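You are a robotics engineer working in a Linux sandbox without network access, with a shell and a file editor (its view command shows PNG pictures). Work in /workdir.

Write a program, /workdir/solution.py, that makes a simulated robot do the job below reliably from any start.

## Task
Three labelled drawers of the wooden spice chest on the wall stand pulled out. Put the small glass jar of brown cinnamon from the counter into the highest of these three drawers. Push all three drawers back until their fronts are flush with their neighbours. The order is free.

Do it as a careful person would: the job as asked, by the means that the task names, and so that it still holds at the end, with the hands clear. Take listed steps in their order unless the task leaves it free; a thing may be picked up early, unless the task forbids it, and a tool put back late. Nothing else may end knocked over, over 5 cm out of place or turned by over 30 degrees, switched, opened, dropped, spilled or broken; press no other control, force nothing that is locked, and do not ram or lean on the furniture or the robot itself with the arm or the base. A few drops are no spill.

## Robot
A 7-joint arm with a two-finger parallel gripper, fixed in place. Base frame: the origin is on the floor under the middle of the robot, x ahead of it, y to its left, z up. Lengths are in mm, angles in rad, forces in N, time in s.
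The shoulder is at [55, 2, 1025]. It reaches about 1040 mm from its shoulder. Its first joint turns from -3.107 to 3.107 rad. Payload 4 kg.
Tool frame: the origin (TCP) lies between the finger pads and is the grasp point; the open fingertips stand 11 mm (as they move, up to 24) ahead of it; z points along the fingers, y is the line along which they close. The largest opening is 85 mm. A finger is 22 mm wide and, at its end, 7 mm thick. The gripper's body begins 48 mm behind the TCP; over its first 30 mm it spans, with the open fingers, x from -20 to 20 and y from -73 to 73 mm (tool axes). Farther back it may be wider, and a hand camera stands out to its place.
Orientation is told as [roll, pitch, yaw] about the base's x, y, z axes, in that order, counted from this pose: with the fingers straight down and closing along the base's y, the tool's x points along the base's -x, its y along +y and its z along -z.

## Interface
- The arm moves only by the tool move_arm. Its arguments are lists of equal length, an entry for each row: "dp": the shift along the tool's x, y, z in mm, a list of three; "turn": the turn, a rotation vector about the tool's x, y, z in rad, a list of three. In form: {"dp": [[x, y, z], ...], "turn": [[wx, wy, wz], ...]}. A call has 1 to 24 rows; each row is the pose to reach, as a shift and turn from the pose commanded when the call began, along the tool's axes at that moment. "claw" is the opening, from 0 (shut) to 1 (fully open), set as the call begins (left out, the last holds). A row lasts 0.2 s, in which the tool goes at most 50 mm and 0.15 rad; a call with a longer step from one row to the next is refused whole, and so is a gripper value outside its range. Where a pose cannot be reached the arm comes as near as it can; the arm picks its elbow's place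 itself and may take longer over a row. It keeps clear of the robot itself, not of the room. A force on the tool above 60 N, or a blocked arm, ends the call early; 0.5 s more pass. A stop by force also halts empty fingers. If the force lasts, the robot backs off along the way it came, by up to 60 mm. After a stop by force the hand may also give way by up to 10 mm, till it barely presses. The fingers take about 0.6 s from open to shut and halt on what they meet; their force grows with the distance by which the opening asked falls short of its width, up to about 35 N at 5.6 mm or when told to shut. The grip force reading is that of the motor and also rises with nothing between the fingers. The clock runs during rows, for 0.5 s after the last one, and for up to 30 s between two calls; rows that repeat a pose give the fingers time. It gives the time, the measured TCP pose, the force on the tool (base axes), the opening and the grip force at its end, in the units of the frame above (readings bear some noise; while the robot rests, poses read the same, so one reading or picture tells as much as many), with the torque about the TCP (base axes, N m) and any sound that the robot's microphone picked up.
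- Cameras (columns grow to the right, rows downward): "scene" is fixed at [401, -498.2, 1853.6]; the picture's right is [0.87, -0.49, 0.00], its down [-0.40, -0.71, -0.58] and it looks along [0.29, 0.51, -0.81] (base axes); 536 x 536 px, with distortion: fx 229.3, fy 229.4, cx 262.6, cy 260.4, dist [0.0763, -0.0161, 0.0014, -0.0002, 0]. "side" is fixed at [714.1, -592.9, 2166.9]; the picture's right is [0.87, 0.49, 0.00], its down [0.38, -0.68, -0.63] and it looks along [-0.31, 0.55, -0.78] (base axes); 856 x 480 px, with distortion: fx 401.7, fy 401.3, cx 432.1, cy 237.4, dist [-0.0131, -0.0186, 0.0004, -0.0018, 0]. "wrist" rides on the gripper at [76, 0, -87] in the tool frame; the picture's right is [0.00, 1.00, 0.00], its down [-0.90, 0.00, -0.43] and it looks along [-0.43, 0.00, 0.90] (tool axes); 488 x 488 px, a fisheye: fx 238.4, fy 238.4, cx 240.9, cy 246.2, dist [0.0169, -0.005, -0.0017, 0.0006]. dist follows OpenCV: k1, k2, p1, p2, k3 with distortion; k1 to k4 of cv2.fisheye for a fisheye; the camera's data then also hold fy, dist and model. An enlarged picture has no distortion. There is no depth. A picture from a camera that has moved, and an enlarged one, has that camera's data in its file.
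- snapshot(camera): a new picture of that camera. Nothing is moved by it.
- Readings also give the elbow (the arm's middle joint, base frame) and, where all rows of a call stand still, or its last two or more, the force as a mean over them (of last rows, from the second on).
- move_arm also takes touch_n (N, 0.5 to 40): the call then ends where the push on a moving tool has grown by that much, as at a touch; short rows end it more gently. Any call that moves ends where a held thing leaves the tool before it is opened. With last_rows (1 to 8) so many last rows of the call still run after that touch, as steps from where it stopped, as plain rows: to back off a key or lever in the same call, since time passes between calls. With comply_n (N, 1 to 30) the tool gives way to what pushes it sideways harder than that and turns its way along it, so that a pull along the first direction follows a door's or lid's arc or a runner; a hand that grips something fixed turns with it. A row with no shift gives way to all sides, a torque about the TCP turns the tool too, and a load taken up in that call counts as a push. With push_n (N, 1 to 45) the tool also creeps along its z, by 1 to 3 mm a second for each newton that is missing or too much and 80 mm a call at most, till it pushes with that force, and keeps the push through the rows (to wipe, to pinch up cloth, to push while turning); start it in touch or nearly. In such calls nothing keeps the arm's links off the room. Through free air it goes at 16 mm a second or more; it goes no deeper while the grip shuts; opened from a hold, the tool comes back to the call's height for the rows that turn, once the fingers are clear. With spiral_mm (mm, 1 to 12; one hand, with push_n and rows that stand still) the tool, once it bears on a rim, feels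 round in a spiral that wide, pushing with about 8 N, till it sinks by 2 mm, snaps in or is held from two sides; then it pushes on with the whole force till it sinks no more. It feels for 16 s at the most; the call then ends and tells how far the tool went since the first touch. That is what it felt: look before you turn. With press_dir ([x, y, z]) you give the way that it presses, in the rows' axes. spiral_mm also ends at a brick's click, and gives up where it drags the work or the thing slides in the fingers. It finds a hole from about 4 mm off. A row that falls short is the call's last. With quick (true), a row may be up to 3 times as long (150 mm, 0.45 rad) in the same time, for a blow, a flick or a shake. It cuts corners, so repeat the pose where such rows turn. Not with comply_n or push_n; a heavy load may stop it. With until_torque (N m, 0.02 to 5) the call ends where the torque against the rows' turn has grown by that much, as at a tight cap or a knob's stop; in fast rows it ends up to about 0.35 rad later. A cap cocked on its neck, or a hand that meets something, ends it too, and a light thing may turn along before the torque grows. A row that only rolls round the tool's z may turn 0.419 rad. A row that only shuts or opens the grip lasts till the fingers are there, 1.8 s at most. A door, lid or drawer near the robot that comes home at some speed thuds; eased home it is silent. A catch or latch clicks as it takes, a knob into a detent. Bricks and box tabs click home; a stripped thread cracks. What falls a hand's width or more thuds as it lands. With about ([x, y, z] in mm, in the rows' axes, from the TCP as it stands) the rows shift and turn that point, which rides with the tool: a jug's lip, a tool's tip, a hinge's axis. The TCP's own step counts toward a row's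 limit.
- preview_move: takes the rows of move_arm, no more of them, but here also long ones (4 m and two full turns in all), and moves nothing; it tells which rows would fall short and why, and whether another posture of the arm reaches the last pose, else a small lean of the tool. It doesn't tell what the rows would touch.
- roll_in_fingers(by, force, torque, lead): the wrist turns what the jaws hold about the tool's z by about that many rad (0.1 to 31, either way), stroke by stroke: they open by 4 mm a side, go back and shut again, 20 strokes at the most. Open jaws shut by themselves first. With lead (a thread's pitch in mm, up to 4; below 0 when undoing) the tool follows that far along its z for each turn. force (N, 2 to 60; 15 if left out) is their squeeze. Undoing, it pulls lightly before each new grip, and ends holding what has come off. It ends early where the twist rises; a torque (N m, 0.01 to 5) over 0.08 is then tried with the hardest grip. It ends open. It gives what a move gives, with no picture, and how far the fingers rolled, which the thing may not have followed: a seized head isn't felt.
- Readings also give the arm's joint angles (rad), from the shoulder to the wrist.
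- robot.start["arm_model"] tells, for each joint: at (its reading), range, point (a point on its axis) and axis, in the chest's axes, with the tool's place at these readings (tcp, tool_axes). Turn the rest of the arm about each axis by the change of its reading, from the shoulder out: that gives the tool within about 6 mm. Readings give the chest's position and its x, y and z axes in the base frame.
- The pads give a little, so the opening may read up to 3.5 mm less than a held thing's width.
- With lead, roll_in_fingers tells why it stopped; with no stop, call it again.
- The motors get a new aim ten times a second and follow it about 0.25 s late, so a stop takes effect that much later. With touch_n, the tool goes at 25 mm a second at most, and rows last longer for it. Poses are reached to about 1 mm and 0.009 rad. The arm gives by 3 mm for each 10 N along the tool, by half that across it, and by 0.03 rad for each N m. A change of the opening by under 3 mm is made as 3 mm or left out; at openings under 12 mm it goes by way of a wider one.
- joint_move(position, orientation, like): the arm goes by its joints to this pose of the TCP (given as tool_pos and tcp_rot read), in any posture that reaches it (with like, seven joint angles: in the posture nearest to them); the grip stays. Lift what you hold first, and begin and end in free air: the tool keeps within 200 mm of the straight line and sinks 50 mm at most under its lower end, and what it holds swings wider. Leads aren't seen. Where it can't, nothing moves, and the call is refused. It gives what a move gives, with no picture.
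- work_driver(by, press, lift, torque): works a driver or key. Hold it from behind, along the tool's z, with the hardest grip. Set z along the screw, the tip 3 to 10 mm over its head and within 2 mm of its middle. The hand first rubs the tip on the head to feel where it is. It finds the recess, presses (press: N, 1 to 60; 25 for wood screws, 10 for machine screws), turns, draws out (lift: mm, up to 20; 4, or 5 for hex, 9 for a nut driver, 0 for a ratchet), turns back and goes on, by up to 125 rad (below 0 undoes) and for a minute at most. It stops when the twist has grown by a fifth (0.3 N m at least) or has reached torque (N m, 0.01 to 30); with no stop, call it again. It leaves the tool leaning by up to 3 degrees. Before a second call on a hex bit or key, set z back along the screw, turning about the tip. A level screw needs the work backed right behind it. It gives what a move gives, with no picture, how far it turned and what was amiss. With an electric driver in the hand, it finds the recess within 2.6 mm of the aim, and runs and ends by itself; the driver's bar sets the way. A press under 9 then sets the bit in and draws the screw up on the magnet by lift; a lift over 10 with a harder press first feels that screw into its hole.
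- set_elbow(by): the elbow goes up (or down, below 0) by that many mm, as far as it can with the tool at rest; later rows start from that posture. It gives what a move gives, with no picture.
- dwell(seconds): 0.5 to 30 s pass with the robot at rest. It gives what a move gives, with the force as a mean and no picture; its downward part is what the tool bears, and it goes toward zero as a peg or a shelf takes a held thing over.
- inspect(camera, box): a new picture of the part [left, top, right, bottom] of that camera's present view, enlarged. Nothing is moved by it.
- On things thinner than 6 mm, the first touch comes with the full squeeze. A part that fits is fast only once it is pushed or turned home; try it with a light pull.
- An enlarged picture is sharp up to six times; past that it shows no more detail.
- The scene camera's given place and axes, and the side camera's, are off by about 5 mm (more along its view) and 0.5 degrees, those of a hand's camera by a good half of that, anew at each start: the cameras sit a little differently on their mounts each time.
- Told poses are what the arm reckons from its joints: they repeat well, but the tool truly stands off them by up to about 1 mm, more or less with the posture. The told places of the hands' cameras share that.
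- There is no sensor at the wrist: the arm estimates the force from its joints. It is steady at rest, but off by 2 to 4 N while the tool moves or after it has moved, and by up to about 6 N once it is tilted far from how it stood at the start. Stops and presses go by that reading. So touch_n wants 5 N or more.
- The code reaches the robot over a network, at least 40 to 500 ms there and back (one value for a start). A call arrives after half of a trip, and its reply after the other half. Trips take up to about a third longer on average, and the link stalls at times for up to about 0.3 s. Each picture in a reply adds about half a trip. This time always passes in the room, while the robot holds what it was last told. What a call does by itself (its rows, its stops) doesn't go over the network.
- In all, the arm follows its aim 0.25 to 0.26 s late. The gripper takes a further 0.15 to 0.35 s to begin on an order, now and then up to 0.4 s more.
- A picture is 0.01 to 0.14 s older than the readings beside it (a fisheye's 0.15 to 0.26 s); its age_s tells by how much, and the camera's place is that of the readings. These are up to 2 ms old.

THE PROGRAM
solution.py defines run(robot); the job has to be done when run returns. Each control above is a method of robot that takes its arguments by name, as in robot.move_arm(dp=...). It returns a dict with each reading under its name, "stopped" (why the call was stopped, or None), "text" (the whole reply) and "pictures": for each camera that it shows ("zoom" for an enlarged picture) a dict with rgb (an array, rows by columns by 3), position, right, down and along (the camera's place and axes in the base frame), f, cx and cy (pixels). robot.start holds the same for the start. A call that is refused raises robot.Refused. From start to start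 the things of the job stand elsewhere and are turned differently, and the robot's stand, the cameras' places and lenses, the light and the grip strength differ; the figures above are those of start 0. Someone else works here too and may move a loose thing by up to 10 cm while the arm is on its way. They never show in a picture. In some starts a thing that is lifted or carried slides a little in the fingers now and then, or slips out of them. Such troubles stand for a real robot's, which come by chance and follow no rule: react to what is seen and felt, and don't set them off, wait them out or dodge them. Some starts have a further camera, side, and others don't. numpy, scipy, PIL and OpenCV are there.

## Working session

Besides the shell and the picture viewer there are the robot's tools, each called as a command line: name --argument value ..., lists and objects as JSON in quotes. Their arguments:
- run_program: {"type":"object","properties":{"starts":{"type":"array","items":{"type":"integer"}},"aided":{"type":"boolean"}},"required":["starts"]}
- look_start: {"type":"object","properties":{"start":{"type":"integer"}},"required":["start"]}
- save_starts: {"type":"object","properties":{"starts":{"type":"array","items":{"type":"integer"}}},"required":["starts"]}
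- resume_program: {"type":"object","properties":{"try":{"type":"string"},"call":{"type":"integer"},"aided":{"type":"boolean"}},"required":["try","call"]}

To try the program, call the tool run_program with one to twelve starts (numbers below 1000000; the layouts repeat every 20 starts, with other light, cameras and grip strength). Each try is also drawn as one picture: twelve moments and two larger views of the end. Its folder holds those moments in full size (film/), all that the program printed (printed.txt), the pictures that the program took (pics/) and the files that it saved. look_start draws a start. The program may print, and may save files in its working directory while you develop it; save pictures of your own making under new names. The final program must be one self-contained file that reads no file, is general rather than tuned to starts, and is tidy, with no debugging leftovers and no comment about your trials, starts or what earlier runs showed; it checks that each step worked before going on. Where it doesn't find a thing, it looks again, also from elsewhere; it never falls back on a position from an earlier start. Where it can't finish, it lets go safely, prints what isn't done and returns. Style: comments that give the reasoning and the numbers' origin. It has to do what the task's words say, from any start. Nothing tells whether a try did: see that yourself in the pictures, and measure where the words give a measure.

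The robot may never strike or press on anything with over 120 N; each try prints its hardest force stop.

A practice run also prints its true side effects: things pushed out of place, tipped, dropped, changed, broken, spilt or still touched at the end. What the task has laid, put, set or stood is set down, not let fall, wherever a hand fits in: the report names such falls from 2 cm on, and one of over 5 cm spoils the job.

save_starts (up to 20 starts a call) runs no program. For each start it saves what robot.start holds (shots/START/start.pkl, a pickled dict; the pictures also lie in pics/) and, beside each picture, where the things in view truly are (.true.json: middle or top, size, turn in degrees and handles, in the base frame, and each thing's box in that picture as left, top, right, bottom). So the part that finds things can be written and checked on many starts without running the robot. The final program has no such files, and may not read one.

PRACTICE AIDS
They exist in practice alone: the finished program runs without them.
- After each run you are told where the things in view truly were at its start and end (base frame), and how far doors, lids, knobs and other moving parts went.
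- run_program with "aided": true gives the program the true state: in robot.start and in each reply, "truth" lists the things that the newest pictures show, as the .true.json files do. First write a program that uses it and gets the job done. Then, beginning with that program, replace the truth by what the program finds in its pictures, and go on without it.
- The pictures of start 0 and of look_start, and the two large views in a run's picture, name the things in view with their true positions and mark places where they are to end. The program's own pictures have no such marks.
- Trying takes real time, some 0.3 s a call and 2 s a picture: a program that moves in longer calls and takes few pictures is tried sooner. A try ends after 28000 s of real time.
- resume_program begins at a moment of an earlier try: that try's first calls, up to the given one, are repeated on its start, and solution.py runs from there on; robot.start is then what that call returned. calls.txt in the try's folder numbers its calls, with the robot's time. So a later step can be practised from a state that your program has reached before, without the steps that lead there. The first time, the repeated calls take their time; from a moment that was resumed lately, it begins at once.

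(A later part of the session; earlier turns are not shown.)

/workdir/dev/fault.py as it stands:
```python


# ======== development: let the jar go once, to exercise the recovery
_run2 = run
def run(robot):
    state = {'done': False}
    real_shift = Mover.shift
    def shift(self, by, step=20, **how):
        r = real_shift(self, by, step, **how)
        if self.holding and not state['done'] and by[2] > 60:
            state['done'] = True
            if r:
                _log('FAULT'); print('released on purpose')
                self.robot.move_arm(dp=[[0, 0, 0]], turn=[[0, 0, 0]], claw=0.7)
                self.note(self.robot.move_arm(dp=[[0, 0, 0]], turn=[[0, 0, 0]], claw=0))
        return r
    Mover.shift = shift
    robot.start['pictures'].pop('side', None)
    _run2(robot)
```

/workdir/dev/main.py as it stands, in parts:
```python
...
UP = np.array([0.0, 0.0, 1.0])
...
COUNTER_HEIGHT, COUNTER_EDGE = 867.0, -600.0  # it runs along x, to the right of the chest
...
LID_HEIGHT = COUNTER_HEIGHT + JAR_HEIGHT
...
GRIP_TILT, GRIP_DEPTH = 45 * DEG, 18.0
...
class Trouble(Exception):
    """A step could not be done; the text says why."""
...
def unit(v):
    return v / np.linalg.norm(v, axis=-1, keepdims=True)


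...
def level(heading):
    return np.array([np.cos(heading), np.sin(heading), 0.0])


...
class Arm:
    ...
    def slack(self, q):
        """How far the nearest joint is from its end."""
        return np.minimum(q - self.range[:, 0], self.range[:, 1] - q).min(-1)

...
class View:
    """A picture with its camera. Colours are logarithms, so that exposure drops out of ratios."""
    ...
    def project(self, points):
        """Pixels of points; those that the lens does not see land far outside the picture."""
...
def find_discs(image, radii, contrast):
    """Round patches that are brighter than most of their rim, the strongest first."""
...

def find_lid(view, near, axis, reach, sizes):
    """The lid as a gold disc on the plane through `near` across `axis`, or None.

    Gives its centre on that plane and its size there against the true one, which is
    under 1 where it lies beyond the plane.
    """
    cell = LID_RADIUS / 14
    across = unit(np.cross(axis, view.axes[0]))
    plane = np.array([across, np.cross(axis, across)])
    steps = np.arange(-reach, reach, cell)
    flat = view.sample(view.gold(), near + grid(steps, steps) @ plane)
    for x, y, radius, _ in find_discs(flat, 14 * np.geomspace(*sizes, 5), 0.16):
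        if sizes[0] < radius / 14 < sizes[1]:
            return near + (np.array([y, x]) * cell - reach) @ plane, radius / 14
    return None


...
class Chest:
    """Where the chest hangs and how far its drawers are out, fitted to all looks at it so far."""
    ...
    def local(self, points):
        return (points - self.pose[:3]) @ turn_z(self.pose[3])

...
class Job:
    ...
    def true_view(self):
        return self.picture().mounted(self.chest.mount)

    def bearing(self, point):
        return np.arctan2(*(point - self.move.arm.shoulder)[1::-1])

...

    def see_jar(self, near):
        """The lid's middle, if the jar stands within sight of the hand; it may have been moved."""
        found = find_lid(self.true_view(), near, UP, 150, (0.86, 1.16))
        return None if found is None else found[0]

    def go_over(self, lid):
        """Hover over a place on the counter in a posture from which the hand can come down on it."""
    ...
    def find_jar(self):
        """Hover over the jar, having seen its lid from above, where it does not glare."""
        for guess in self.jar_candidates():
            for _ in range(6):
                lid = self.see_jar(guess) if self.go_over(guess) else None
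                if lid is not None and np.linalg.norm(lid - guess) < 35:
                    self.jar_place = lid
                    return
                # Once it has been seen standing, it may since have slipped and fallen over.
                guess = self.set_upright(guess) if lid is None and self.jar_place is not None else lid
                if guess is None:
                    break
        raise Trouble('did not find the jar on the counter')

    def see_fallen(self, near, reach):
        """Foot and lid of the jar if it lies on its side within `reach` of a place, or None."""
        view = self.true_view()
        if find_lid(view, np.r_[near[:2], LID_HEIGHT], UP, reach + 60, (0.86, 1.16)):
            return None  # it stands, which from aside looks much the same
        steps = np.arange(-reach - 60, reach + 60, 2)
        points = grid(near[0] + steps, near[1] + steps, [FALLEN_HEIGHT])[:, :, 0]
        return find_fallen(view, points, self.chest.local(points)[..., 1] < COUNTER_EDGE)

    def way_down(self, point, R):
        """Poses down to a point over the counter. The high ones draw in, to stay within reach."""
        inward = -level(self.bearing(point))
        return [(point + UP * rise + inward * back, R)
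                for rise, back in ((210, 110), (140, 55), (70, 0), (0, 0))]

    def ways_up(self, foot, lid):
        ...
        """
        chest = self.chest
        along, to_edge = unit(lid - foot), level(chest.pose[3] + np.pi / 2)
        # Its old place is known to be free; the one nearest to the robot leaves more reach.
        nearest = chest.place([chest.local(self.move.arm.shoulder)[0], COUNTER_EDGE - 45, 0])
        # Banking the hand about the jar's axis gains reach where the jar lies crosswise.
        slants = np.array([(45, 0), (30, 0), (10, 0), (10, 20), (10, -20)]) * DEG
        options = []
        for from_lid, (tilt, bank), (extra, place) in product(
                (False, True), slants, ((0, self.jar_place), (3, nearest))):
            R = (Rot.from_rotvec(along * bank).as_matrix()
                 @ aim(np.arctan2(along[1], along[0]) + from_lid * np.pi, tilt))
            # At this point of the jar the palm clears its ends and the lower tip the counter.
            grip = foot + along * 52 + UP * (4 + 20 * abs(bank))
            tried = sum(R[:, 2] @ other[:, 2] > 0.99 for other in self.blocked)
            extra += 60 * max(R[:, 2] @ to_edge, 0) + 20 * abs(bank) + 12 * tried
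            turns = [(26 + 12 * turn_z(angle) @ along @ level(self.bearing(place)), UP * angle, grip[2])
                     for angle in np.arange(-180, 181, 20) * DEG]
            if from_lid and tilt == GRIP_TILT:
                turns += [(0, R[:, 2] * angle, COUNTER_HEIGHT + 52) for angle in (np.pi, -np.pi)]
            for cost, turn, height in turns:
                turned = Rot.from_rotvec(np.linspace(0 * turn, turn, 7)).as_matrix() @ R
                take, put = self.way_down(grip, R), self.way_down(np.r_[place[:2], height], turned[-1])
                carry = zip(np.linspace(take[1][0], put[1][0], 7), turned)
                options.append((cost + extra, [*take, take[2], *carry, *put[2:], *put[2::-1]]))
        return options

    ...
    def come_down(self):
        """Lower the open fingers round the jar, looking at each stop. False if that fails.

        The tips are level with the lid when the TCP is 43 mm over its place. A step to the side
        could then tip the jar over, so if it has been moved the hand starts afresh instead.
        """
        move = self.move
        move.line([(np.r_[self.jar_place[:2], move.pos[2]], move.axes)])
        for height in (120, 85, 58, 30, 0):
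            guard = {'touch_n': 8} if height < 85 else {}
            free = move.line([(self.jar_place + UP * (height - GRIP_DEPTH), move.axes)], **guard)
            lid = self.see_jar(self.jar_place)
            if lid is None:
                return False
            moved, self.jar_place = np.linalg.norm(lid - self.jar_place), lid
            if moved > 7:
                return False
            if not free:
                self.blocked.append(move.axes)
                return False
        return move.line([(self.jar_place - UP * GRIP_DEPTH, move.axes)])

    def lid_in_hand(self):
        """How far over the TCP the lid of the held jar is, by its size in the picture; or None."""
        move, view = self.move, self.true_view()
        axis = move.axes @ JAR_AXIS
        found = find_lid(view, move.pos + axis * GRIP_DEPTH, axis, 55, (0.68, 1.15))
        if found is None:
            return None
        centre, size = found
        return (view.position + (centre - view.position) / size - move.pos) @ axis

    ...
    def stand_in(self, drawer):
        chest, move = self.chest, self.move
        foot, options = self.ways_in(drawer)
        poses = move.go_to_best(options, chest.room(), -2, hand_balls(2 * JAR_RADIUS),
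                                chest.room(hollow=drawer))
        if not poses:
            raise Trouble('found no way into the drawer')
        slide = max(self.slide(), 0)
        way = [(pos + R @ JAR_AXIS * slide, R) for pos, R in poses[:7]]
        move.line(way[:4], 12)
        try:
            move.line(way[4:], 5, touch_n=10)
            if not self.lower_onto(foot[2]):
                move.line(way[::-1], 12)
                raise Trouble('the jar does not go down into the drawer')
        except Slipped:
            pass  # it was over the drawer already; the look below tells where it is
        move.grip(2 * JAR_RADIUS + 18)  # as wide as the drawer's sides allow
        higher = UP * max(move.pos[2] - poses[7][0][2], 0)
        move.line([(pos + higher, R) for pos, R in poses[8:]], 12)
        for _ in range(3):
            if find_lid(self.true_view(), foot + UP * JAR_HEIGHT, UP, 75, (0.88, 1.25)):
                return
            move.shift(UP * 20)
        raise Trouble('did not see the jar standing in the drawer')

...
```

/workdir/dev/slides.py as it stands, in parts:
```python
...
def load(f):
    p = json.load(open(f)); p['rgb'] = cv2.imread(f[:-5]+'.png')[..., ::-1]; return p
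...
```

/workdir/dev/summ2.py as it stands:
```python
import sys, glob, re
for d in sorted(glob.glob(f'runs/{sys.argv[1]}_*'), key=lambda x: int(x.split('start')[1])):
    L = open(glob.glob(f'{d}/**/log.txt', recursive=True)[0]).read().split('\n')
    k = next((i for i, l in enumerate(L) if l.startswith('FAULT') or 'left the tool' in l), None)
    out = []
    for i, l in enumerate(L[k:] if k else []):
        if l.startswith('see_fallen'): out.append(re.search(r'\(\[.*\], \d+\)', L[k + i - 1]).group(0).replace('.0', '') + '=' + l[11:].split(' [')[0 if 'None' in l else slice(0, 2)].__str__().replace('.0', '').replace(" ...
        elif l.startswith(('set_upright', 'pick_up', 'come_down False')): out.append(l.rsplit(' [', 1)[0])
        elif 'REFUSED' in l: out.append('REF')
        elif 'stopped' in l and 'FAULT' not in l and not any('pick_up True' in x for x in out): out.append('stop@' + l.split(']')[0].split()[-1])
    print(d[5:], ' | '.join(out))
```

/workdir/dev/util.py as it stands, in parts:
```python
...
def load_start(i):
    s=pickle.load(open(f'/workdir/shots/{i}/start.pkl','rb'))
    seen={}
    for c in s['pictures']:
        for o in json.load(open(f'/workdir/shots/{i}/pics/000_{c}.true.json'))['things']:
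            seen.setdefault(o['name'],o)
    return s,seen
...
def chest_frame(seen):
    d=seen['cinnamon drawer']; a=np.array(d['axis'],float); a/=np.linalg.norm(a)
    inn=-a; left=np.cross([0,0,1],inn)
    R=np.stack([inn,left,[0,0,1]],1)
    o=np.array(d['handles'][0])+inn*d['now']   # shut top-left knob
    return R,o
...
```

```bash
cd /workdir && cp dev/main.py solution.py && diff dev/good4.py solution.py; python dev/summ2.py 027 | cut -c1-600; awk '/FAULT/{f=1} f' runs/027_start87/log.txt | cut -c1-130 | head -30; grep -n "heard\|thud" runs/027_start87/log.txt | head
```

```text
752a753
>         self.missed = 0  # grips at the fallen jar that came to nothing
1034a1036
>             self.missed += 1
1037a1040,1041
>         if self.missed == 3:  # each may drag the neighbour along, which has to stay in its place
>             raise Trouble('the fallen jar lies too close to something else to be gripped')
027_start42 ([538, -321, 891], 90)=[([[504, -342],, 579, -304]], 0)] | ([538, -321, 891], 90)=[([[502, -344],, 577, -306]], 0)] | stop@895.8 | set_upright [ 481.6 -359.   951. ] | ([489, -368, 891], 90)=[([[514, -407],, 465, -339]], 0)] | ([489, -368, 891], 90)=[([[512, -403],, 463, -335]], 0)] | stop@919.7 | set_upright [ 481.8 -358.4  951. ] | pick_up True
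027_start44 ([156, -735, 892], 90)=[([[147, -704],, 177, -783]], 0)] | ([156, -735, 892], 90)=[([[143, -696],, 173, -775]], 0)] | stop@909.3 | stop@914.5 | set_upright [  61.2 -471.   951. ] | ([50, -481, 891], 90)=[([[27, -516],, 80, -450]], 0)] | ([50, -481, 891], 90)=[([[25, -512],, 78, -446]], 0)] | stop@921.2 | set_upright [  33.7 -707.6  951. ] | come_down False | pick_up False | pick_up True
027_start70 ([230, -639, 891], 90)=[([[195, -630],, 276, -652]], 0)] | ([230, -639, 891], 90)=[([[192, -628],, 272, -654]], 0)] | stop@895.9 | set_upright [ 167.5 -611.3  951. ] | ([165, -623, 891], 90)=[([[159, -667],, 172, -584]], 0)] | ([165, -623, 891], 90)=[([[159, -663],, 172, -580]], 0)] | stop@921.3 | set_upright [ 167.2 -612.   951. ] | pick_up True
027_start87 ([701, -173, 891], 90)=(None, 0) | set_upright None | ([701, -173, 891], 90)=(None, 0) | set_upright None | ([701, -173, 891], 90)=(None, 0) | set_upright None | ([701, -173, 891], 90)=[([[702, -132],, 702, -216]], 0)] | ([701, -173, 891], 90)=[([[702, -132],, 702, -216]], 0)] | stop@987.1 | set_upright [ 685.8 -179.6  951. ] | ([653, -186, 891], 90)=(None, 0) | set_upright None | ([653, -186, 891], 90)=[([[658, -145],, 650, -228]], 0)] | ([653, -186, 891], 90)=[([[658, -147],, 650, -230]], 0)] | stop@907. | set_upright [ 703.1 -103.4  951. ] | ([713, -113, 891], 90)=[([[757, -126]
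FAULT
   move_arm 101.8 [ 702.4 -103.7 1000.3] F [-1.4  0.  -0.9] w 60.1   q [-0.84, 0.72, -1.12, 1.74, 1.51, 0.64, -1.19] 
   move_arm 103.2 [ 702.4 -103.7 1000.1] F [-1.4 -0.1 -0.8] w 0.0   q [-0.84, 0.72, -1.12, 1.74, 1.51, 0.64, -1.19] 
   move_arm 104.3 [ 702.2 -103.4 1030.1] F [-0.2 -0.9 -1.6] w 0.0   q [-0.87, 0.7, -1.18, 1.69, 1.4, 0.69, -1.08] 
   move_arm 105.8 [ 702.3 -103.3 1029.8] F [-0.2 -0.7 -1.4] w 76.4   q [-0.87, 0.7, -1.18, 1.69, 1.4, 0.69, -1.08] 
route (3, 0.5) [0.2]
   joint_move 107.8 [ 725.9  -74.7 1211.6] F [-2.1  0.3 -0.8] w 76.4   q [-0.86, 0.51, -1.27, 1.48, 1.25, 0.75, -0.88] ('like', [-
   joint_move 109.1 [ 707.7  -78.4 1144.5] F [-1.5  0.3 -1.2] w 76.4   q [-0.89, 0.59, -1.3, 1.51, 1.12, 0.79, -0.78] ('like', [-0
   joint_move 110.1 [ 703.1 -103.2 1133.2] F [-0.3  0.6 -1.1] w 76.4   q [-0.9, 0.6, -1.28, 1.48, 1.08, 0.84, -0.75] ('like', [-0.
travel True [0.0]
go_to_best (array([ 0.7, -0.1, -0.7]), 70) [0.3]
  snap 14 ([701.0, -173.0, 891.0], 90) 120.0
see_jar None [0.0]
route (1, 0.7) [0.0]
   joint_move 113.0 [ 536.5  -76.8 1132.8] F [-0.9 -0.7 -0.8] w 76.4   q [-1.08, 0.49, -1.49, 1.45, 0.67, 1.34, -0.54] ('like', [-
travel True [0.0]
go_to_best (array([ 0.3, -0.1, -0.9]), 79) [0.2]
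  snap 15 ([701.0, -173.0, 891.0], 90) 120.0
see_fallen (None, 0) [0.1]
set_upright None [0.4]
route (1, 0.4) [0.0]
   joint_move 115.3 [ 511.9 -229.9 1191.3] F [-1.5 -0.7 -0.2] w 76.4   q [-1.23, 0.48, -1.37, 1.18, 0.64, 1.51, -0.44] ('like', [-
travel True [0.0]
go_to_best (array([ 0.3, -0.2, -0.9]), 79) [0.2]
  snap 16 ([701.0, -173.0, 891.0], 90) 120.0
route (1, 0.9) [0.0]
   joint_move 118.5 [ 677.3 -213.9 1132.9] F [-1.6  0.5 -0.8] w 76.4   q [-1.06, 0.6, -1.26, 1.47, 1.07, 0.84, -0.74] ('like', [-1
travel True [0.0]
go_to_best (array([ 0.7, -0.2, -0.7]), 70) [0.1]
  snap 17 ([701.0, -173.0, 891.0], 90) 120.0
53:   move_arm 69.9 [ 667.8  350.1 1185.6] F [-2.7 -0.8  0. ] w 0.0 stopped in row 18: the force on the tool changed by as much as was asked; the commanded po thud q [-0.39, 0.63, -1.2, 1.62, 1.5, 0.15, -0.93] 
272:   move_arm 280.0 [ 649.4 -100.9 1036.7] F [-1.2  0.  -0.2] w 0.0 stopped in row 11: the held thing left the tool; the commanded pose is now the measured on thud q [-0.74, 0.43, -0.89, 1.84, 1.27, 0.56, -1.21] 
273:   move_arm 281.7 [ 649.6 -101.  1036.6] F [-1.2  0.   0. ] w 76.4  thud q [-0.74, 0.43, -0.89, 1.84, 1.27, 0.56, -1.21] 
```

View /workdir/runs/027_start87/film.png

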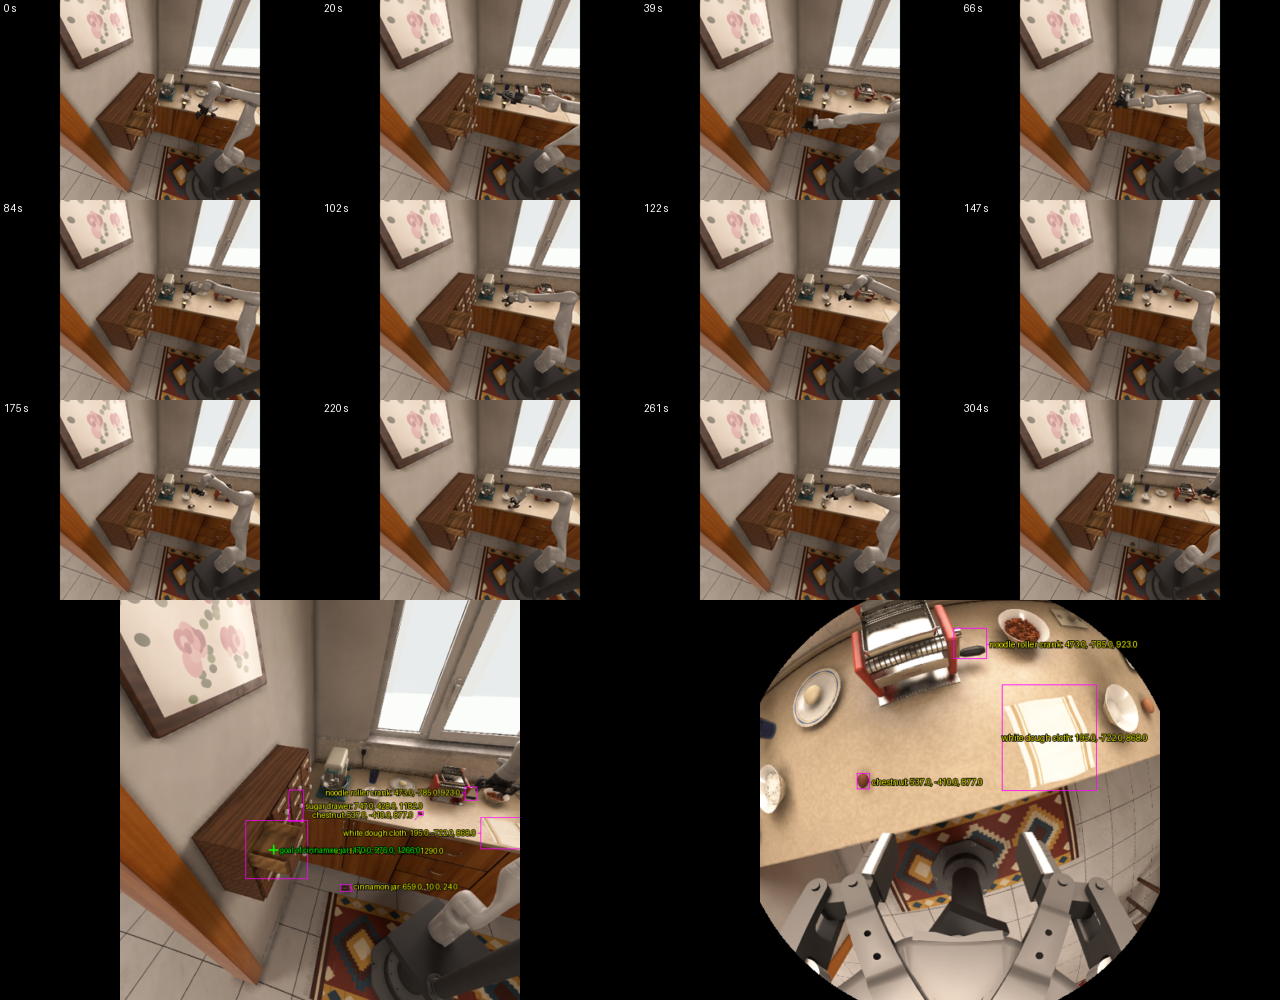

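```bash
cd /workdir && grep -n "" runs/027_start87/log.txt | sed -n 160,282p | grep -v "route\|travel\|joint_move" | sed -E 's/ q \[.*//' | cut -c1-170
```

```text
160:see_jar None [0.0]
164:go_to_best (array([ 0.3, -0.1, -0.9]), 79) [0.2]
165:  snap 24 ([701.0, -173.0, 891.0], 90) 120.0
166:see_fallen ([[702.0, -132.0], [702.0, -216.0]], 0) [0.8]
170:go_to_best (array([ 0.7, -0.2, -0.7]), 69) [0.1]
171:  snap 25 ([701.0, -173.0, 891.0], 90) 120.0
172:see_fallen ([[702.0, -132.0], [702.0, -216.0]], 0) [0.3]
178:go_to_best (array([ 0. , -0.2, -1. ]), 63) [2.6]
179:   move_arm 156.7 [ 667.7 -172.7 1012.3] F [ 0.3 -0.2  0. ] w 76.4  
180:   move_arm 162.2 [ 702.7 -183.5  910.2] F [-0.9 -0.5  0.3] w 76.4  
181:   move_arm 163.4 [ 702.  -183.5  896.1] F [ 0.4 -0.2  0.4] w 76.4  
182:   move_arm 165.6 [ 702.2 -183.4  896. ] F [-0.2 -1.1  1.2] w 50.8  
183:   move_arm 167.4 [ 686.  -179.4  987.1] F [0.5 0.2 0.4] w 26.4 stopped in row 6: the held thing left the tool; the commanded pose is now the measured one 
184:   move_arm 169.1 [ 685.8 -179.6  987.3] F [0.4 0.4 0.5] w 76.0  
185:   move_arm 172.2 [ 596.2 -152.8 1105.5] F [ 0.3 -0.6  0.5] w 76.0  
186:set_upright [ 685.8 -179.6  951. ] [4.0]
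191:go_to_best (array([ 0.7, -0.2, -0.7]), 86) [0.1]
192:  snap 26 ([653.0, -186.0, 891.0], 90) 120.0
193:see_jar None [0.0]
197:go_to_best (array([ 0.3, -0.1, -0.9]), 89) [0.2]
198:  snap 27 ([653.0, -186.0, 891.0], 90) 120.0
199:see_fallen (None, 0) [0.1]
200:set_upright None [0.4]
204:go_to_best (array([ 0.5, -0.3, -0.8]), 87) [0.2]
205:  snap 28 ([653.0, -186.0, 891.0], 90) 120.0
209:go_to_best (array([ 0.7, -0.3, -0.7]), 88) [0.1]
210:  snap 29 ([653.0, -186.0, 891.0], 90) 120.0
211:see_jar None [0.0]
216:go_to_best (array([ 0.2, -0.1, -1. ]), 85) [0.2]
217:  snap 30 ([653.0, -186.0, 891.0], 90) 120.0
218:see_fallen ([[658.0, -145.0], [650.0, -228.0]], 0) [0.7]
223:go_to_best (array([ 0.7, -0.2, -0.7]), 88) [0.1]
224:  snap 31 ([653.0, -186.0, 891.0], 90) 120.0
225:see_fallen ([[658.0, -147.0], [650.0, -230.0]], 0) [0.3]
232:go_to_best (array([ 0.4,  0.1, -0.9]), 56) [2.7]
233:   move_arm 214.7 [ 618.6 -186.4 1019.9] F [ 0.1 -0.6 -1.1] w 76.0  
234:   move_arm 220.2 [ 653.1 -198.   917.3] F [-0.3 -0.8 -0.5] w 76.0  
235:   move_arm 221.5 [ 653.1 -198.2  902.9] F [ 0.7 -1.1 -0.9] w 76.0  
236:   move_arm 223.5 [ 653.1 -198.5  902.7] F [-0.5 -0.2 -1.3] w 48.4  
237:   move_arm 229.0 [ 624.  -137.7 1043.4] F [ 0.  -1.8 -0.6] w 48.4  
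238:   move_arm 233.7 [ 703.1 -103.1  972.1] F [-0.4  1.  -0.5] w 47.6  
239:   move_arm 236.6 [ 702.3 -103.   917.5] F [ 0.9 -0.1 -0.4] w 47.6  
240:   move_arm 239.4 [ 704.3 -103.   907. ] F [-1.2  0.7  0.9] w 47.6 stopped in row 10: the force on the tool changed by as much as was asked; the commanded po 
241:   move_arm 240.7 [ 703.1 -103.4  906.1] F [-0.9  0.1  0.1] w 76.8  
242:   move_arm 244.2 [ 593.5  -86.4 1113.1] F [-1.3 -0.3  0.5] w 76.8  
243:set_upright [ 703.1 -103.4  951. ] [4.2]
248:go_to_best (array([ 0.7, -0.1, -0.7]), 76) [0.1]
249:  snap 32 ([713.0, -113.0, 891.0], 90) 120.0
250:see_jar None [0.0]
254:go_to_best (array([ 0.3, -0.1, -0.9]), 55) [0.2]
255:  snap 33 ([713.0, -113.0, 891.0], 90) 120.0
256:see_fallen ([[757.0, -126.0], [677.0, -100.0]], 0) [0.7]
260:go_to_best (array([ 0.7, -0.1, -0.7]), 71) [0.1]
261:  snap 34 ([713.0, -113.0, 891.0], 90) 120.0
262:see_fallen ([[753.0, -126.0], [673.0, -100.0]], 0) [0.3]
267:go_to_best (array([ 0.7, -0.2, -0.7]), 66) [2.3]
268:   move_arm 268.7 [ 668.4 -104.3 1012.9] F [0.2 0.6 1.6] w 76.8  
269:   move_arm 274.2 [ 703.6 -111.3  910.2] F [-1.7  0.6 -1. ] w 76.8  
270:   move_arm 275.5 [ 703.6 -109.9  895.3] F [-1.5 -0.7 -0.4] w 76.8  
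271:   move_arm 277.4 [ 703.4 -110.1  895.9] F [-0.9 -0.2 -0.3] w 49.7  
272:   move_arm 280.0 [ 649.4 -100.9 1036.7] F [-1.2  0.  -0.2] w 0.0 stopped in row 11: the held thing left the tool; the commanded pose is now the measured on thud
273:   move_arm 281.7 [ 649.6 -101.  1036.6] F [-1.2  0.   0. ] w 76.4  thud
274:   move_arm 285.4 [ 594.8  -90.8 1105.6] F [-0.6  0.8 -0.5] w 76.4  
275:set_upright [ 649.6 -101.   951. ] [3.6]
280:go_to_best (array([ 0.6,  0.4, -0.7]), 38) [0.1]
281:  snap 35 ([659.0, 10.0, 24.0], 90) 120.0
282:see_jar None [0.0]
```

```bash
cd /workdir && cat dev/t_fallen4.py; python - <<'E'
import pickle, numpy as np, sys
sys.path.insert(0,'dev')
from PIL import Image
import main as m
R = pickle.load(open('runs/027_start87/pics.pkl','rb'))
L = open('runs/027_start87/log.txt').read().split('\n')
ims=[]
for i,r in enumerate(R):
    nxt=L[r['line']+1]
    if nxt.startswith('see_fallen'):
        v=m.View(r['pic'])
        j=[o for o in r['truth'] if o['name']=='cinnamon jar']
        c=np.array(j[0]['centre']) if j else None
        f=m.find_lid(v,np.r_[(c if c is not None else [700,-150])[:2],m.LID_HEIGHT],m.UP,260,(0.86,1.16))
        print(i,nxt[:60],c,f, None if f is None else v.project(f[0]).round())
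        ims.append(Image.fromarray(r['pic']['rgb']).crop((60,20,430,320)))
W=Image.new('RGB',(370*4,300*2))
for k,i in enumerate(ims[:8]): W.paste(i,(370*(k%4),300*(k//4)))
W.save('dev/miss87.png')
E
```

```text
import sys, pickle, glob
sys.path.insert(0, 'dev')
import numpy as np, cv2, warnings; warnings.simplefilter('ignore')
from main import *
res=[]; rng=np.random.default_rng(0)
for d in sorted(glob.glob('runs/02[0-2]_*')):
    fs = glob.glob(f'{d}/**/pics.pkl', recursive=True)
    if not fs: continue
    rec = pickle.load(open(fs[0], 'rb')); pose = None; n=0
    for k, r in enumerate(rec):
        for o in r['truth'] or []:
            if o['name'] == 'cinnamon drawer':
                ax = unit(np.array(o['axis'])); pose = np.r_[np.array(o['handles'][0]) - ax * o['now'], np.arctan2(-ax[1], -ax[0])]
        j = [o for o in r['truth'] or [] if o['name'] == 'cinnamon jar']
        if not j or pose is None or not 880 < j[0]['centre'][2] < 912 or j[0]['tilt'] < 45: continue
        v = View(r['pic']); c = np.array(j[0]['centre'])
        off = np.degrees(np.arctan2(np.linalg.norm((v.position - c)[:2]), (v.position - c)[2]))
        if off > 8 or v.position[2] < 1190 or n>9: continue
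        n+=1
        st = np.arange(-96, 96, 2); o=rng.uniform(-15,15,2); pts = grid(c[0] + o[0] + st, c[1] +o[1] + st, [FALLEN_HEIGHT])[:, :, 0]
        valid = ((pts - pose[:3]) @ turn_z(pose[3]))[..., 1] < COUNTER_EDGE
        f = find_fallen(v, pts, valid); e=999 if f is None else np.linalg.norm((f.mean(0) - c)[:2])
        res.append(e)
        if e>8: print(d,k,round(off),np.round(e))
a=np.array(res); print(len(a),'bad',(a>8).sum(0),'median',np.median(a,0))
15 see_fallen (None, 0) [0.1] [ 701. -173.  891.] (array([504.08109484, -26.84004325, 951.        ]), np.float64(1.104824799042397)) [206. 289.]
18 see_fallen (None, 0) [0.1] [ 701. -173.  891.] (array([490.12539185, -95.75877052, 951.        ]), np.float64(1.0872864302410912)) [201. 294.]
21 see_fallen (None, 0) [0.1] [ 701. -173.  891.] (array([490.9243349 , -83.06831791, 951.        ]), np.float64(1.098134733269225)) [203. 293.]
24 see_fallen ([[702.0, -132.0], [702.0, -216.0]], 0) [0.8] [ 701. -173.  891.] (array([ 471.67504286, -106.2873244 ,  951.        ]), np.float64(1.1008664712427174)) [199. 294.]
25 see_fallen ([[702.0, -132.0], [702.0, -216.0]], 0) [0.3] [ 701. -173.  891.] None None
27 see_fallen (None, 0) [0.1] [ 653. -186.  891.] (array([494.68660155, -74.77000071, 951.        ]), np.float64(1.096591076702451)) [204. 292.]
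30 see_fallen ([[658.0, -145.0], [650.0, -228.0]], 0) [0.7] [ 653. -186.  891.] None None
31 see_fallen ([[658.0, -147.0], [650.0, -230.0]], 0) [0.3] [ 653. -186.  891.] None None
33 see_fallen ([[757.0, -126.0], [677.0, -100.0]], 0) [0.7] [ 713. -113.  891.] None None
34 see_fallen ([[753.0, -126.0], [673.0, -100.0]], 0) [0.3] [ 713. -113.  891.] None None
36 see_fallen (None, 0) [0.7] [659.  10.  24.] None NoneTraceback (most recent call last):
  File "<stdin>", line 9, in <module>
IndexError: list index out of range
```

View /workdir/dev/miss87.png

```text
The path /workdir/dev/miss87.png does not exist. Please provide a valid path.
```

```bash
cd /workdir && python - <<'E'
import pickle, numpy as np, sys, glob, re
sys.path.insert(0,'dev')
from PIL import Image, ImageDraw
import main as m
R = pickle.load(open('runs/027_start87/pics.pkl','rb'))
for r in R:
    for o in r['truth'] or []:
        if o['name']=='cinnamon drawer':
            ax=m.unit(np.array(o['axis'])); pose=np.r_[np.array(o['handles'][0])-ax*o['now'],np.arctan2(-ax[1],-ax[0])]
c=m.Chest(pose)
for name,p in (('old place',[704,-104,900]),('slip 1',[686,-179,987]),('slip 2',[649,-101,1037]),('false lid',[490,-96,951])):
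    print(name,'mm inside the counter edge:',round(m.COUNTER_EDGE-c.local(np.array(p))[1]))
W=Image.new('RGB',(488*2,488))
for k,(i,px) in enumerate(((15,(206,289)),(27,(204,292)))):
    im=Image.fromarray(R[i]['pic']['rgb']); ImageDraw.Draw(im).ellipse([px[0]-24,px[1]-24,px[0]+24,px[1]+24],outline=(0,255,0)); W.paste(im,(488*k,0))
W.save('dev/miss87.png')
# every carry of a fallen jar so far: width at the grip, and whether the jar stayed in the fingers
for d in sorted(glob.glob('runs/02[0-7]_*')):
    try: L=open(d+'/log.txt').read().split('\n')
    except Exception: continue
    out=[]
    for i,l in enumerate(L):
        if l.startswith('set_upright ['):
            k=i-1
            while L[k].startswith('  '): k-=1
            blk=L[k+1:i]; ws=[float(re.search(r' w ([\d.]+)',b).group(1)) for b in blk if ' w ' in b]
            g=next((w for w in ws if w<70),None)
            out.append((g,'LEFT' if any('left the tool' in b for b in blk) else ''))
    if out: print(d[5:],out)
E
cat dev/fake3.py | head -70
```

```text
old place mm inside the counter edge: 46
slip 1 mm inside the counter edge: 87
slip 2 mm inside the counter edge: 5
false lid mm inside the counter edge: -111
021_start42 [(50.2, ''), (None, ''), (None, ''), (None, ''), (None, ''), (None, ''), (None, ''), (None, ''), (None, ''), (None, ''), (None, ''), (None, ''), (None, ''), (None, ''), (None, ''), (None, ''), (None, ''), (None, ''), (None, ''), (None, ''), (50.2, ''), (50.2, ''), (0.0, ''), (50.2, '')]
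021_start44 [(None, ''), (None, ''), (None, ''), (None, ''), (49.7, ''), (49.7, '')]
021_start47 [(50.1, ''), (50.1, '')]
021_start49 [(49.6, ''), (50.0, ''), (50.0, '')]
021_start58 [(50.4, 'LEFT'), (49.7, ''), (49.9, '')]
022_start42 [(50.2, '')]
022_start44 [(49.7, ''), (49.7, '')]
022_start58 [(49.9, ''), (0.0, ''), (49.9, '')]
022_start65 [(50.0, '')]
022_start70 [(49.9, ''), (49.6, '')]
022_start76 [(48.1, ''), (49.7, '')]
026_start103 [(50.9, ''), (49.9, '')]
026_start58 [(49.9, ''), (49.9, ''), (49.7, ''), (49.9, '')]
026_start87 [(43.6, ''), (56.4, ''), (58.8, ''), (55.2, ''), (61.6, ''), (60.5, ''), (60.8, ''), (58.4, ''), (56.4, '')]
027_start42 [(50.2, ''), (49.8, '')]
027_start44 [(49.7, ''), (49.7, '')]
027_start70 [(49.6, ''), (49.6, '')]
027_start87 [(50.8, 'LEFT'), (48.4, ''), (49.7, 'LEFT')]
"""kinematic fake: the righting of a fallen jar, with true perception"""
import util, sys, time, numpy as np
np.set_printoptions(precision=2,suppress=True,linewidth=200)
def trial(i,seed,src):
    ns={}; exec(src,ns)
    Rot=ns['Rot']; FD=ns['FINGERS_DOWN']; UP=ns['UP']; level=ns['level']
    s,seen=util.load_start(i); R,o=util.chest_frame(seen); h=np.arctan2(R[1,0],R[0,0])
    rng=np.random.default_rng(seed*100+i); arm=ns['Arm'](s)
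    true=ns['Chest'](np.r_[o,h]); true.surveyed=True; true.out={(0,0):120.,(1,2):0.,(2,1):0.}
    jar0=np.array(seen['cinnamon jar']['centre'],float); jar0[2]=ns['LID_HEIGHT']
    while True:
        jar=jar0+(rng.uniform(40,100)*level(rng.uniform(0,7)) if seed%3==2 else 0)
        head=(seed*45+rng.uniform(0,45))*np.pi/180
        c=np.r_[jar[:2],891]+level(head)*45+level(head+np.pi/2)*rng.normal(0,35)
        if true.local(c)[1]<-610 and true.local(jar)[1]<-630: break
        if rng.random()<0.02: return ''
    J=dict(c=c,a=level(head),held=None); L=[]
    class F:
        class Refused(Exception): pass
        start=s; q=np.array(s['joint angles']); w=76; t=0
        def rep(self):
            _,_,p,R=arm.forward(self.q)
            if J['held']: J['c']=p[0]+R[0]@J['held'][0]; J['a']=R[0]@J['held'][1]
            return {'time':self.t,'joint angles':self.q.tolist(),'tool_pos':p[0].tolist(),'tcp_rot':Rot.from_matrix(R[0]@FD).as_euler('xyz').tolist(),'grip_width':self.w,'stopped':None}
        def joint_move(self,position,orientation,like):
            self.t+=1+np.abs(like-self.q).max()*2; self.q=np.array(like); return self.rep()
        def move_arm(self,dp,turn,claw=None,touch_n=None):
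            _,_,p,R=arm.forward(self.q)
            for d,t in zip(dp,turn):
                q,ok=arm.follow(self.q[None],p[0]+R[0]@d,R[0]@Rot.from_rotvec(t).as_matrix()); self.q=q[0]
                if not ok[0] or arm.slack(self.q)<0: L.append('SHORT')
            if claw==0:
                self.w=48; J['held']=(R[0].T@(J['c']-p[0]),R[0].T@J['a']); L.append(f'grip t{np.degrees(np.arccos(-R[0][2,2])):.0f} l{R[0][:,2]@level(h+np.pi/2):.1f}')
            elif claw is not None:
                self.w=claw*85
                if J['held']: L.append('up' if J['a'][2]>0.98 else f'lay{np.degrees(np.arccos(J["a"]@level(h+np.pi/2))):.0f}')
                J['held']=None
            self.t+=0.5+0.2*len(dp); return self.rep()
    Job=ns['Job']
    Job.see_jar=lambda s_,near:np.r_[J['c'][:2],951] if J['a'][2]>0.98 else None
    Job.see_fallen=lambda s_,n,r:None if J['a'][2]>0.98 else np.r_[J['c'][:2],892]+np.outer([-42,42],J['a'])
    Job.jar_candidates=lambda s_:[jar]
    f=F(); job=Job(f); job.chest=true; job.jar_place=jar
    if not job.go_over(jar): return f'{i} {seed} no hover'
    f.t=0; t=time.time()
    try: job.find_jar(); e='ok'
    except ns['Trouble'] as x: e='TROUBLE'
    return f'{i} {seed} {e} d{np.linalg.norm((c-arm.shoulder)[:2]):.0f} t {f.t:.0f} cpu {time.time()-t:.0f} '+' '.join(dict.fromkeys(L) if 'SHORT' in L else L)
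if __name__=='__main__':
    from multiprocessing import Pool
    src=open('main.py').read()
    with Pool(2) as p: r=[x for x in p.starmap(trial,[(i,k,src) for i in eval(sys.argv[1]) for k in eval(sys.argv[2])],1) if x]
    open('fake3.txt','w').write('\n'.join(r)+'\n')
    print(len(r),'trials',sum('ok' in x for x in r),'ok; rounds',np.bincount([x.count('grip') for x in r if 'ok' in x]))
    print('\n'.join(x for x in r if "ok" not in x or "SHORT" in x or x.count("grip")>2)[:5000])
```

View /workdir/dev/miss87.png

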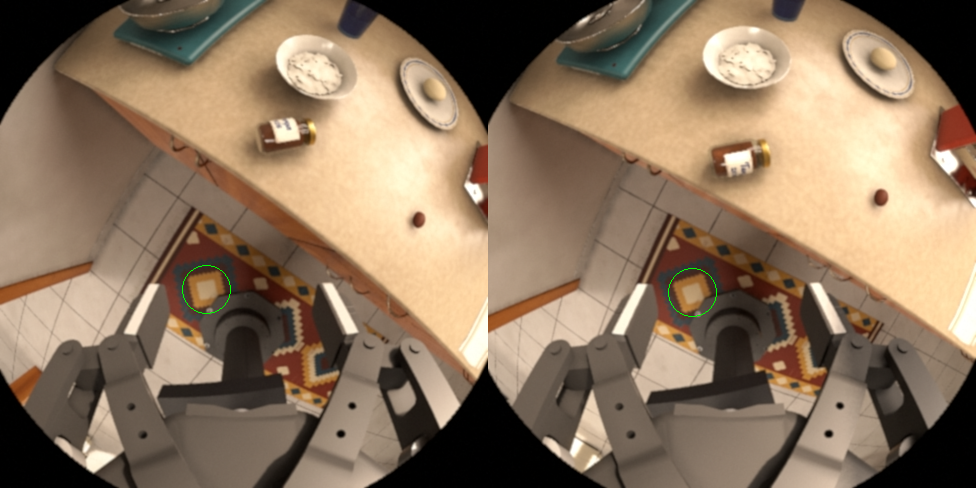

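```bash
cd /workdir && cp dev/main.py dev/main_cap.py && python - <<'E'
s=open('dev/main.py').read()
def rep(a,b):
    global s
    assert s.count(a)==1,a
    s=s.replace(a,b)
rep('''def find_lid(view, near, axis, reach, sizes):
    """The lid as a gold disc on the plane through `near` across `axis`, or None.

    Gives its centre on that plane and its size there against the true one, which is
    under 1 where it lies beyond the plane.
    """
''','''def find_lids(view, near, axis, reach, sizes):
    """Gold discs on the plane through `near` across `axis` that may be the lid, the clearest first.

    Gives each one's centre on that plane and its size there against the lid's, which is
    under 1 where it lies beyond the plane.
    """
''')
rep('''    for x, y, radius, _ in find_discs(flat, 14 * np.geomspace(*sizes, 5), 0.16):
        if sizes[0] < radius / 14 < sizes[1]:
            return near + (np.array([y, x]) * cell - reach) @ plane, radius / 14
    return None
''','''    return [(near + (np.array([y, x]) * cell - reach) @ plane, radius / 14)
            for x, y, radius, _ in find_discs(flat, 14 * np.geomspace(*sizes, 5), 0.16)
            if sizes[0] < radius / 14 < sizes[1]]
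''')
rep('''    def see_jar(self, near):
        """The lid's middle, if the jar stands within sight of the hand; it may have been moved."""
        found = find_lid(self.true_view(), near, UP, 150, (0.86, 1.16))
        return None if found is None else found[0]
''','''    def see_jar(self, view, near, reach=150):
        """The lid's middle if the jar stands within `reach` of a place, or None; it may have been moved."""
        for lid, _ in find_lids(view, near, UP, reach, (0.86, 1.16)):
            if self.chest.local(lid)[1] < COUNTER_EDGE:  # the rug's pattern can pass for a lid
                return lid
        return None
''')
rep("lid = self.see_jar(guess) if self.go_over(guess) else None","lid = self.see_jar(self.true_view(), guess) if self.go_over(guess) else None")
rep("lid = self.see_jar(self.jar_place)","lid = self.see_jar(self.true_view(), self.jar_place)")
rep("if find_lid(view, np.r_[near[:2], LID_HEIGHT], UP, reach + 60, (0.86, 1.16)):","if self.see_jar(view, np.r_[near[:2], LID_HEIGHT], reach + 60) is not None:")
rep('''        found = find_lid(view, move.pos + axis * GRIP_DEPTH, axis, 55, (0.68, 1.15))
        if found is None:
            return None
        centre, size = found
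''','''        found = find_lids(view, move.pos + axis * GRIP_DEPTH, axis, 55, (0.68, 1.15))
        if not found:
            return None
        centre, size = found[0]
''')
rep("if find_lid(self.true_view(), foot","if find_lids(self.true_view(), foot")
rep('''    def way_down(self, point, R):
        """Poses down to a point over the counter. The high ones draw in, to stay within reach."""
        inward = -level(self.bearing(point))
        return [(point + UP * rise + inward * back, R)
                for rise, back in ((210, 110), (140, 55), (70, 0), (0, 0))]
''','''    def way_down(self, point, R, draw_in):
        """Poses down to a point over the counter. The high ones draw in, to stay within reach."""
        inward = -level(self.bearing(point))
        return [(point + UP * rise + inward * back, R)
                for rise, back in ((210, 110), (140, draw_in), (70, 0), (0, 0))]
''')
rep('''        for from_lid, (tilt, bank), (extra, place) in product(
                (False, True), slants, ((0, self.jar_place), (3, nearest))):
''','''        # Drawing in while carrying gains reach too, but takes a jar that may slip toward the edge.
        for from_lid, (tilt, bank), (extra, place), draw_in in product(
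                (False, True), slants, ((0, self.jar_place), (3, nearest)), (0, 55)):
''')
rep("+ 20 * abs(bank) + 12 * tried","+ 20 * abs(bank) + 12 * tried + draw_in / 8")
rep('''                take, put = self.way_down(grip, R), self.way_down(np.r_[place[:2], height], turned[-1])
''','''                take = self.way_down(grip, R, draw_in)
                put = self.way_down(np.r_[place[:2], height], turned[-1], draw_in)
''')
rep('''        if self.missed == 3:  # each may drag the neighbour along, which has to stay in its place
            raise Trouble('the fallen jar lies too close to something else to be gripped')
''','''        if self.missed == 3:  # each may drag a neighbour along, which has to stay in its place
            raise Trouble('could not get a hold on the fallen jar')
''')
open('dev/main.py','w').write(s)
f=open('dev/fake3.py').read()
f=f.replace("Job.see_jar=lambda s_,near:","Job.true_view=lambda s_:None; Job.see_jar=lambda s_,v,near:")
f=f.replace("""                if not ok[0] or arm.slack(self.q)<0: L.append('SHORT')
""","""                if not ok[0] or arm.slack(self.q)<0: L.append('SHORT')
                if J['held']: J['edge']=min(J.get('edge',999),-600-true.local(p[0]+R[0]@d)[1])
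""").replace("""t {f.t:.0f} cpu""","""edge {J.get("edge",0):.0f} t {f.t:.0f} cpu""")
open('dev/fake3.py','w').write(f)
E
grep -n "find_lid\b" dev/main.py; python -m pyflakes dev/main.py 2>/dev/null; awk 'length>108' dev/main.py
cd dev && cp fake3.txt fake3_old.txt && python - <<'E'
import util, numpy as np, glob, re, pickle
import main as m
ins=[]
for i in range(20):
    s,seen=util.load_start(i); R,o=util.chest_frame(seen); c=m.Chest(np.r_[o,np.arctan2(R[1,0],R[0,0])])
    ins.append(round(m.COUNTER_EDGE-c.local(np.array(seen['cinnamon jar']['centre'],float))[1]))
print('jar inside the edge at the start',ins)
ins=[]
for d in sorted(glob.glob('../runs/0*')):
    try: rec=pickle.load(open(d+'/pics.pkl','rb'))
    except Exception: continue
    c=None; seen=set()
    for r in rec:
        for o in (r.get('truth') or []):
            if o['name']=='cinnamon drawer':
                ax=m.unit(np.array(o['axis'])); c=m.Chest(np.r_[np.array(o['handles'][0])-ax*o['now'],np.arctan2(-ax[1],-ax[0])])
            if o['name']=='cinnamon jar' and c and o['centre'][2]==909 and o['tilt']<5: seen.add(round(m.COUNTER_EDGE-c.local(np.array(o['centre']))[1]))
    ins+=list(seen)
print('standing jar in aided runs, least:',sorted(ins)[:12],len(ins))
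E
time python fake3.py "range(20)" "range(8)"; grep -o "edge [-0-9]*" fake3.txt | awk '{print $2}' | sort -n | awk '{a[NR]=$1} END{print "edge margin: min",a[1],"10%",a[int(NR*.1)],"25%",a[int(NR*.25)],"median",a[int(NR/2)]}'
```

```text
jar inside the edge at the start [35, 93, 220, 138, 285, 54, 169, 46, 41, 255, 137, 44, 189, 40, 237, 88, 175, 73, 96, 175]
standing jar in aided runs, least: [35, 35, 35, 37, 40, 40, 40, 40, 40, 40, 40, 41] 126
Still running in the background as job /tmp/bash_jobs.1000/7e223973c430 (pid 8668).
```

```bash
cat /tmp/bash_jobs.1000/7e223973c430/stdout /tmp/bash_jobs.1000/7e223973c430/stderr | cut -c1-200; cd /workdir/dev; grep -o "cpu [0-9]*" fake3.txt | awk '{print $2}' | sort -n | tail -3; awk '{for(i=1;i<NF;i++) if($i=="edge" && $(i+1)<25) print}' fake3.txt | cut -c1-140 | head -30
```

```text
jar inside the edge at the start [35, 93, 220, 138, 285, 54, 169, 46, 41, 255, 137, 44, 189, 40, 237, 88, 175, 73, 96, 175]
standing jar in aided runs, least: [35, 35, 35, 37, 40, 40, 40, 40, 40, 40, 40, 41] 126
158 trials 157 ok; rounds [ 0 74 79  4]
13 0 TROUBLE d800 edge 0 t 3 cpu 0 
14 4 ok d604 edge 45 t 147 cpu 22 grip t10 l-0.1 lay10 grip t10 l-0.2 lay10 grip t45 l-0.7 up
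14 5 ok d703 edge 45 t 157 cpu 20 grip t30 l-0.4 lay22 grip t10 l-0.2 lay2 grip t45 l-0.7 up
14 6 ok d659 edge 45 t 160 cpu 22 grip t10 l-0.2 lay4 grip t10 l-0.2 lay4 grip t45 l-0.7 up
14 7 ok d593 edge 45 t 156 cpu 23 grip t10 l-0.1 lay10 grip t10 l-0.2 lay10 grip t45 l-0.7 up
edge margin: min -14 10% 30 25% 44 median 45

real	13m49.084s
user	26m36.598s
sys	0m32.108s
22
22
23
1 3 ok d456 edge 18 t 59 cpu 8 grip t45 l-0.3 up
5 1 ok d518 edge 6 t 67 cpu 7 grip t45 l-0.7 up
5 2 ok d497 edge 4 t 63 cpu 8 grip t45 l-0.7 up
5 3 ok d500 edge 11 t 60 cpu 7 grip t45 l-0.2 up
7 3 ok d605 edge 10 t 56 cpu 7 grip t45 l-0.6 up
7 4 ok d609 edge 11 t 54 cpu 7 grip t45 l-0.4 up
8 1 ok d556 edge 22 t 51 cpu 7 grip t45 l-0.6 up
8 4 ok d624 edge -14 t 59 cpu 8 grip t45 l0.0 up
11 1 ok d452 edge 19 t 54 cpu 7 grip t45 l-0.6 up
13 0 TROUBLE d800 edge 0 t 3 cpu 0 
13 1 ok d721 edge 2 t 53 cpu 5 grip t45 l-0.7 up
17 1 ok d600 edge 15 t 57 cpu 7 grip t45 l-0.7 up
```

```bash
cd /workdir && cat dev/main.py dev/wrap.py dev/fault.py > solution.py && python -m py_compile solution.py
```

```text
(no output)
```

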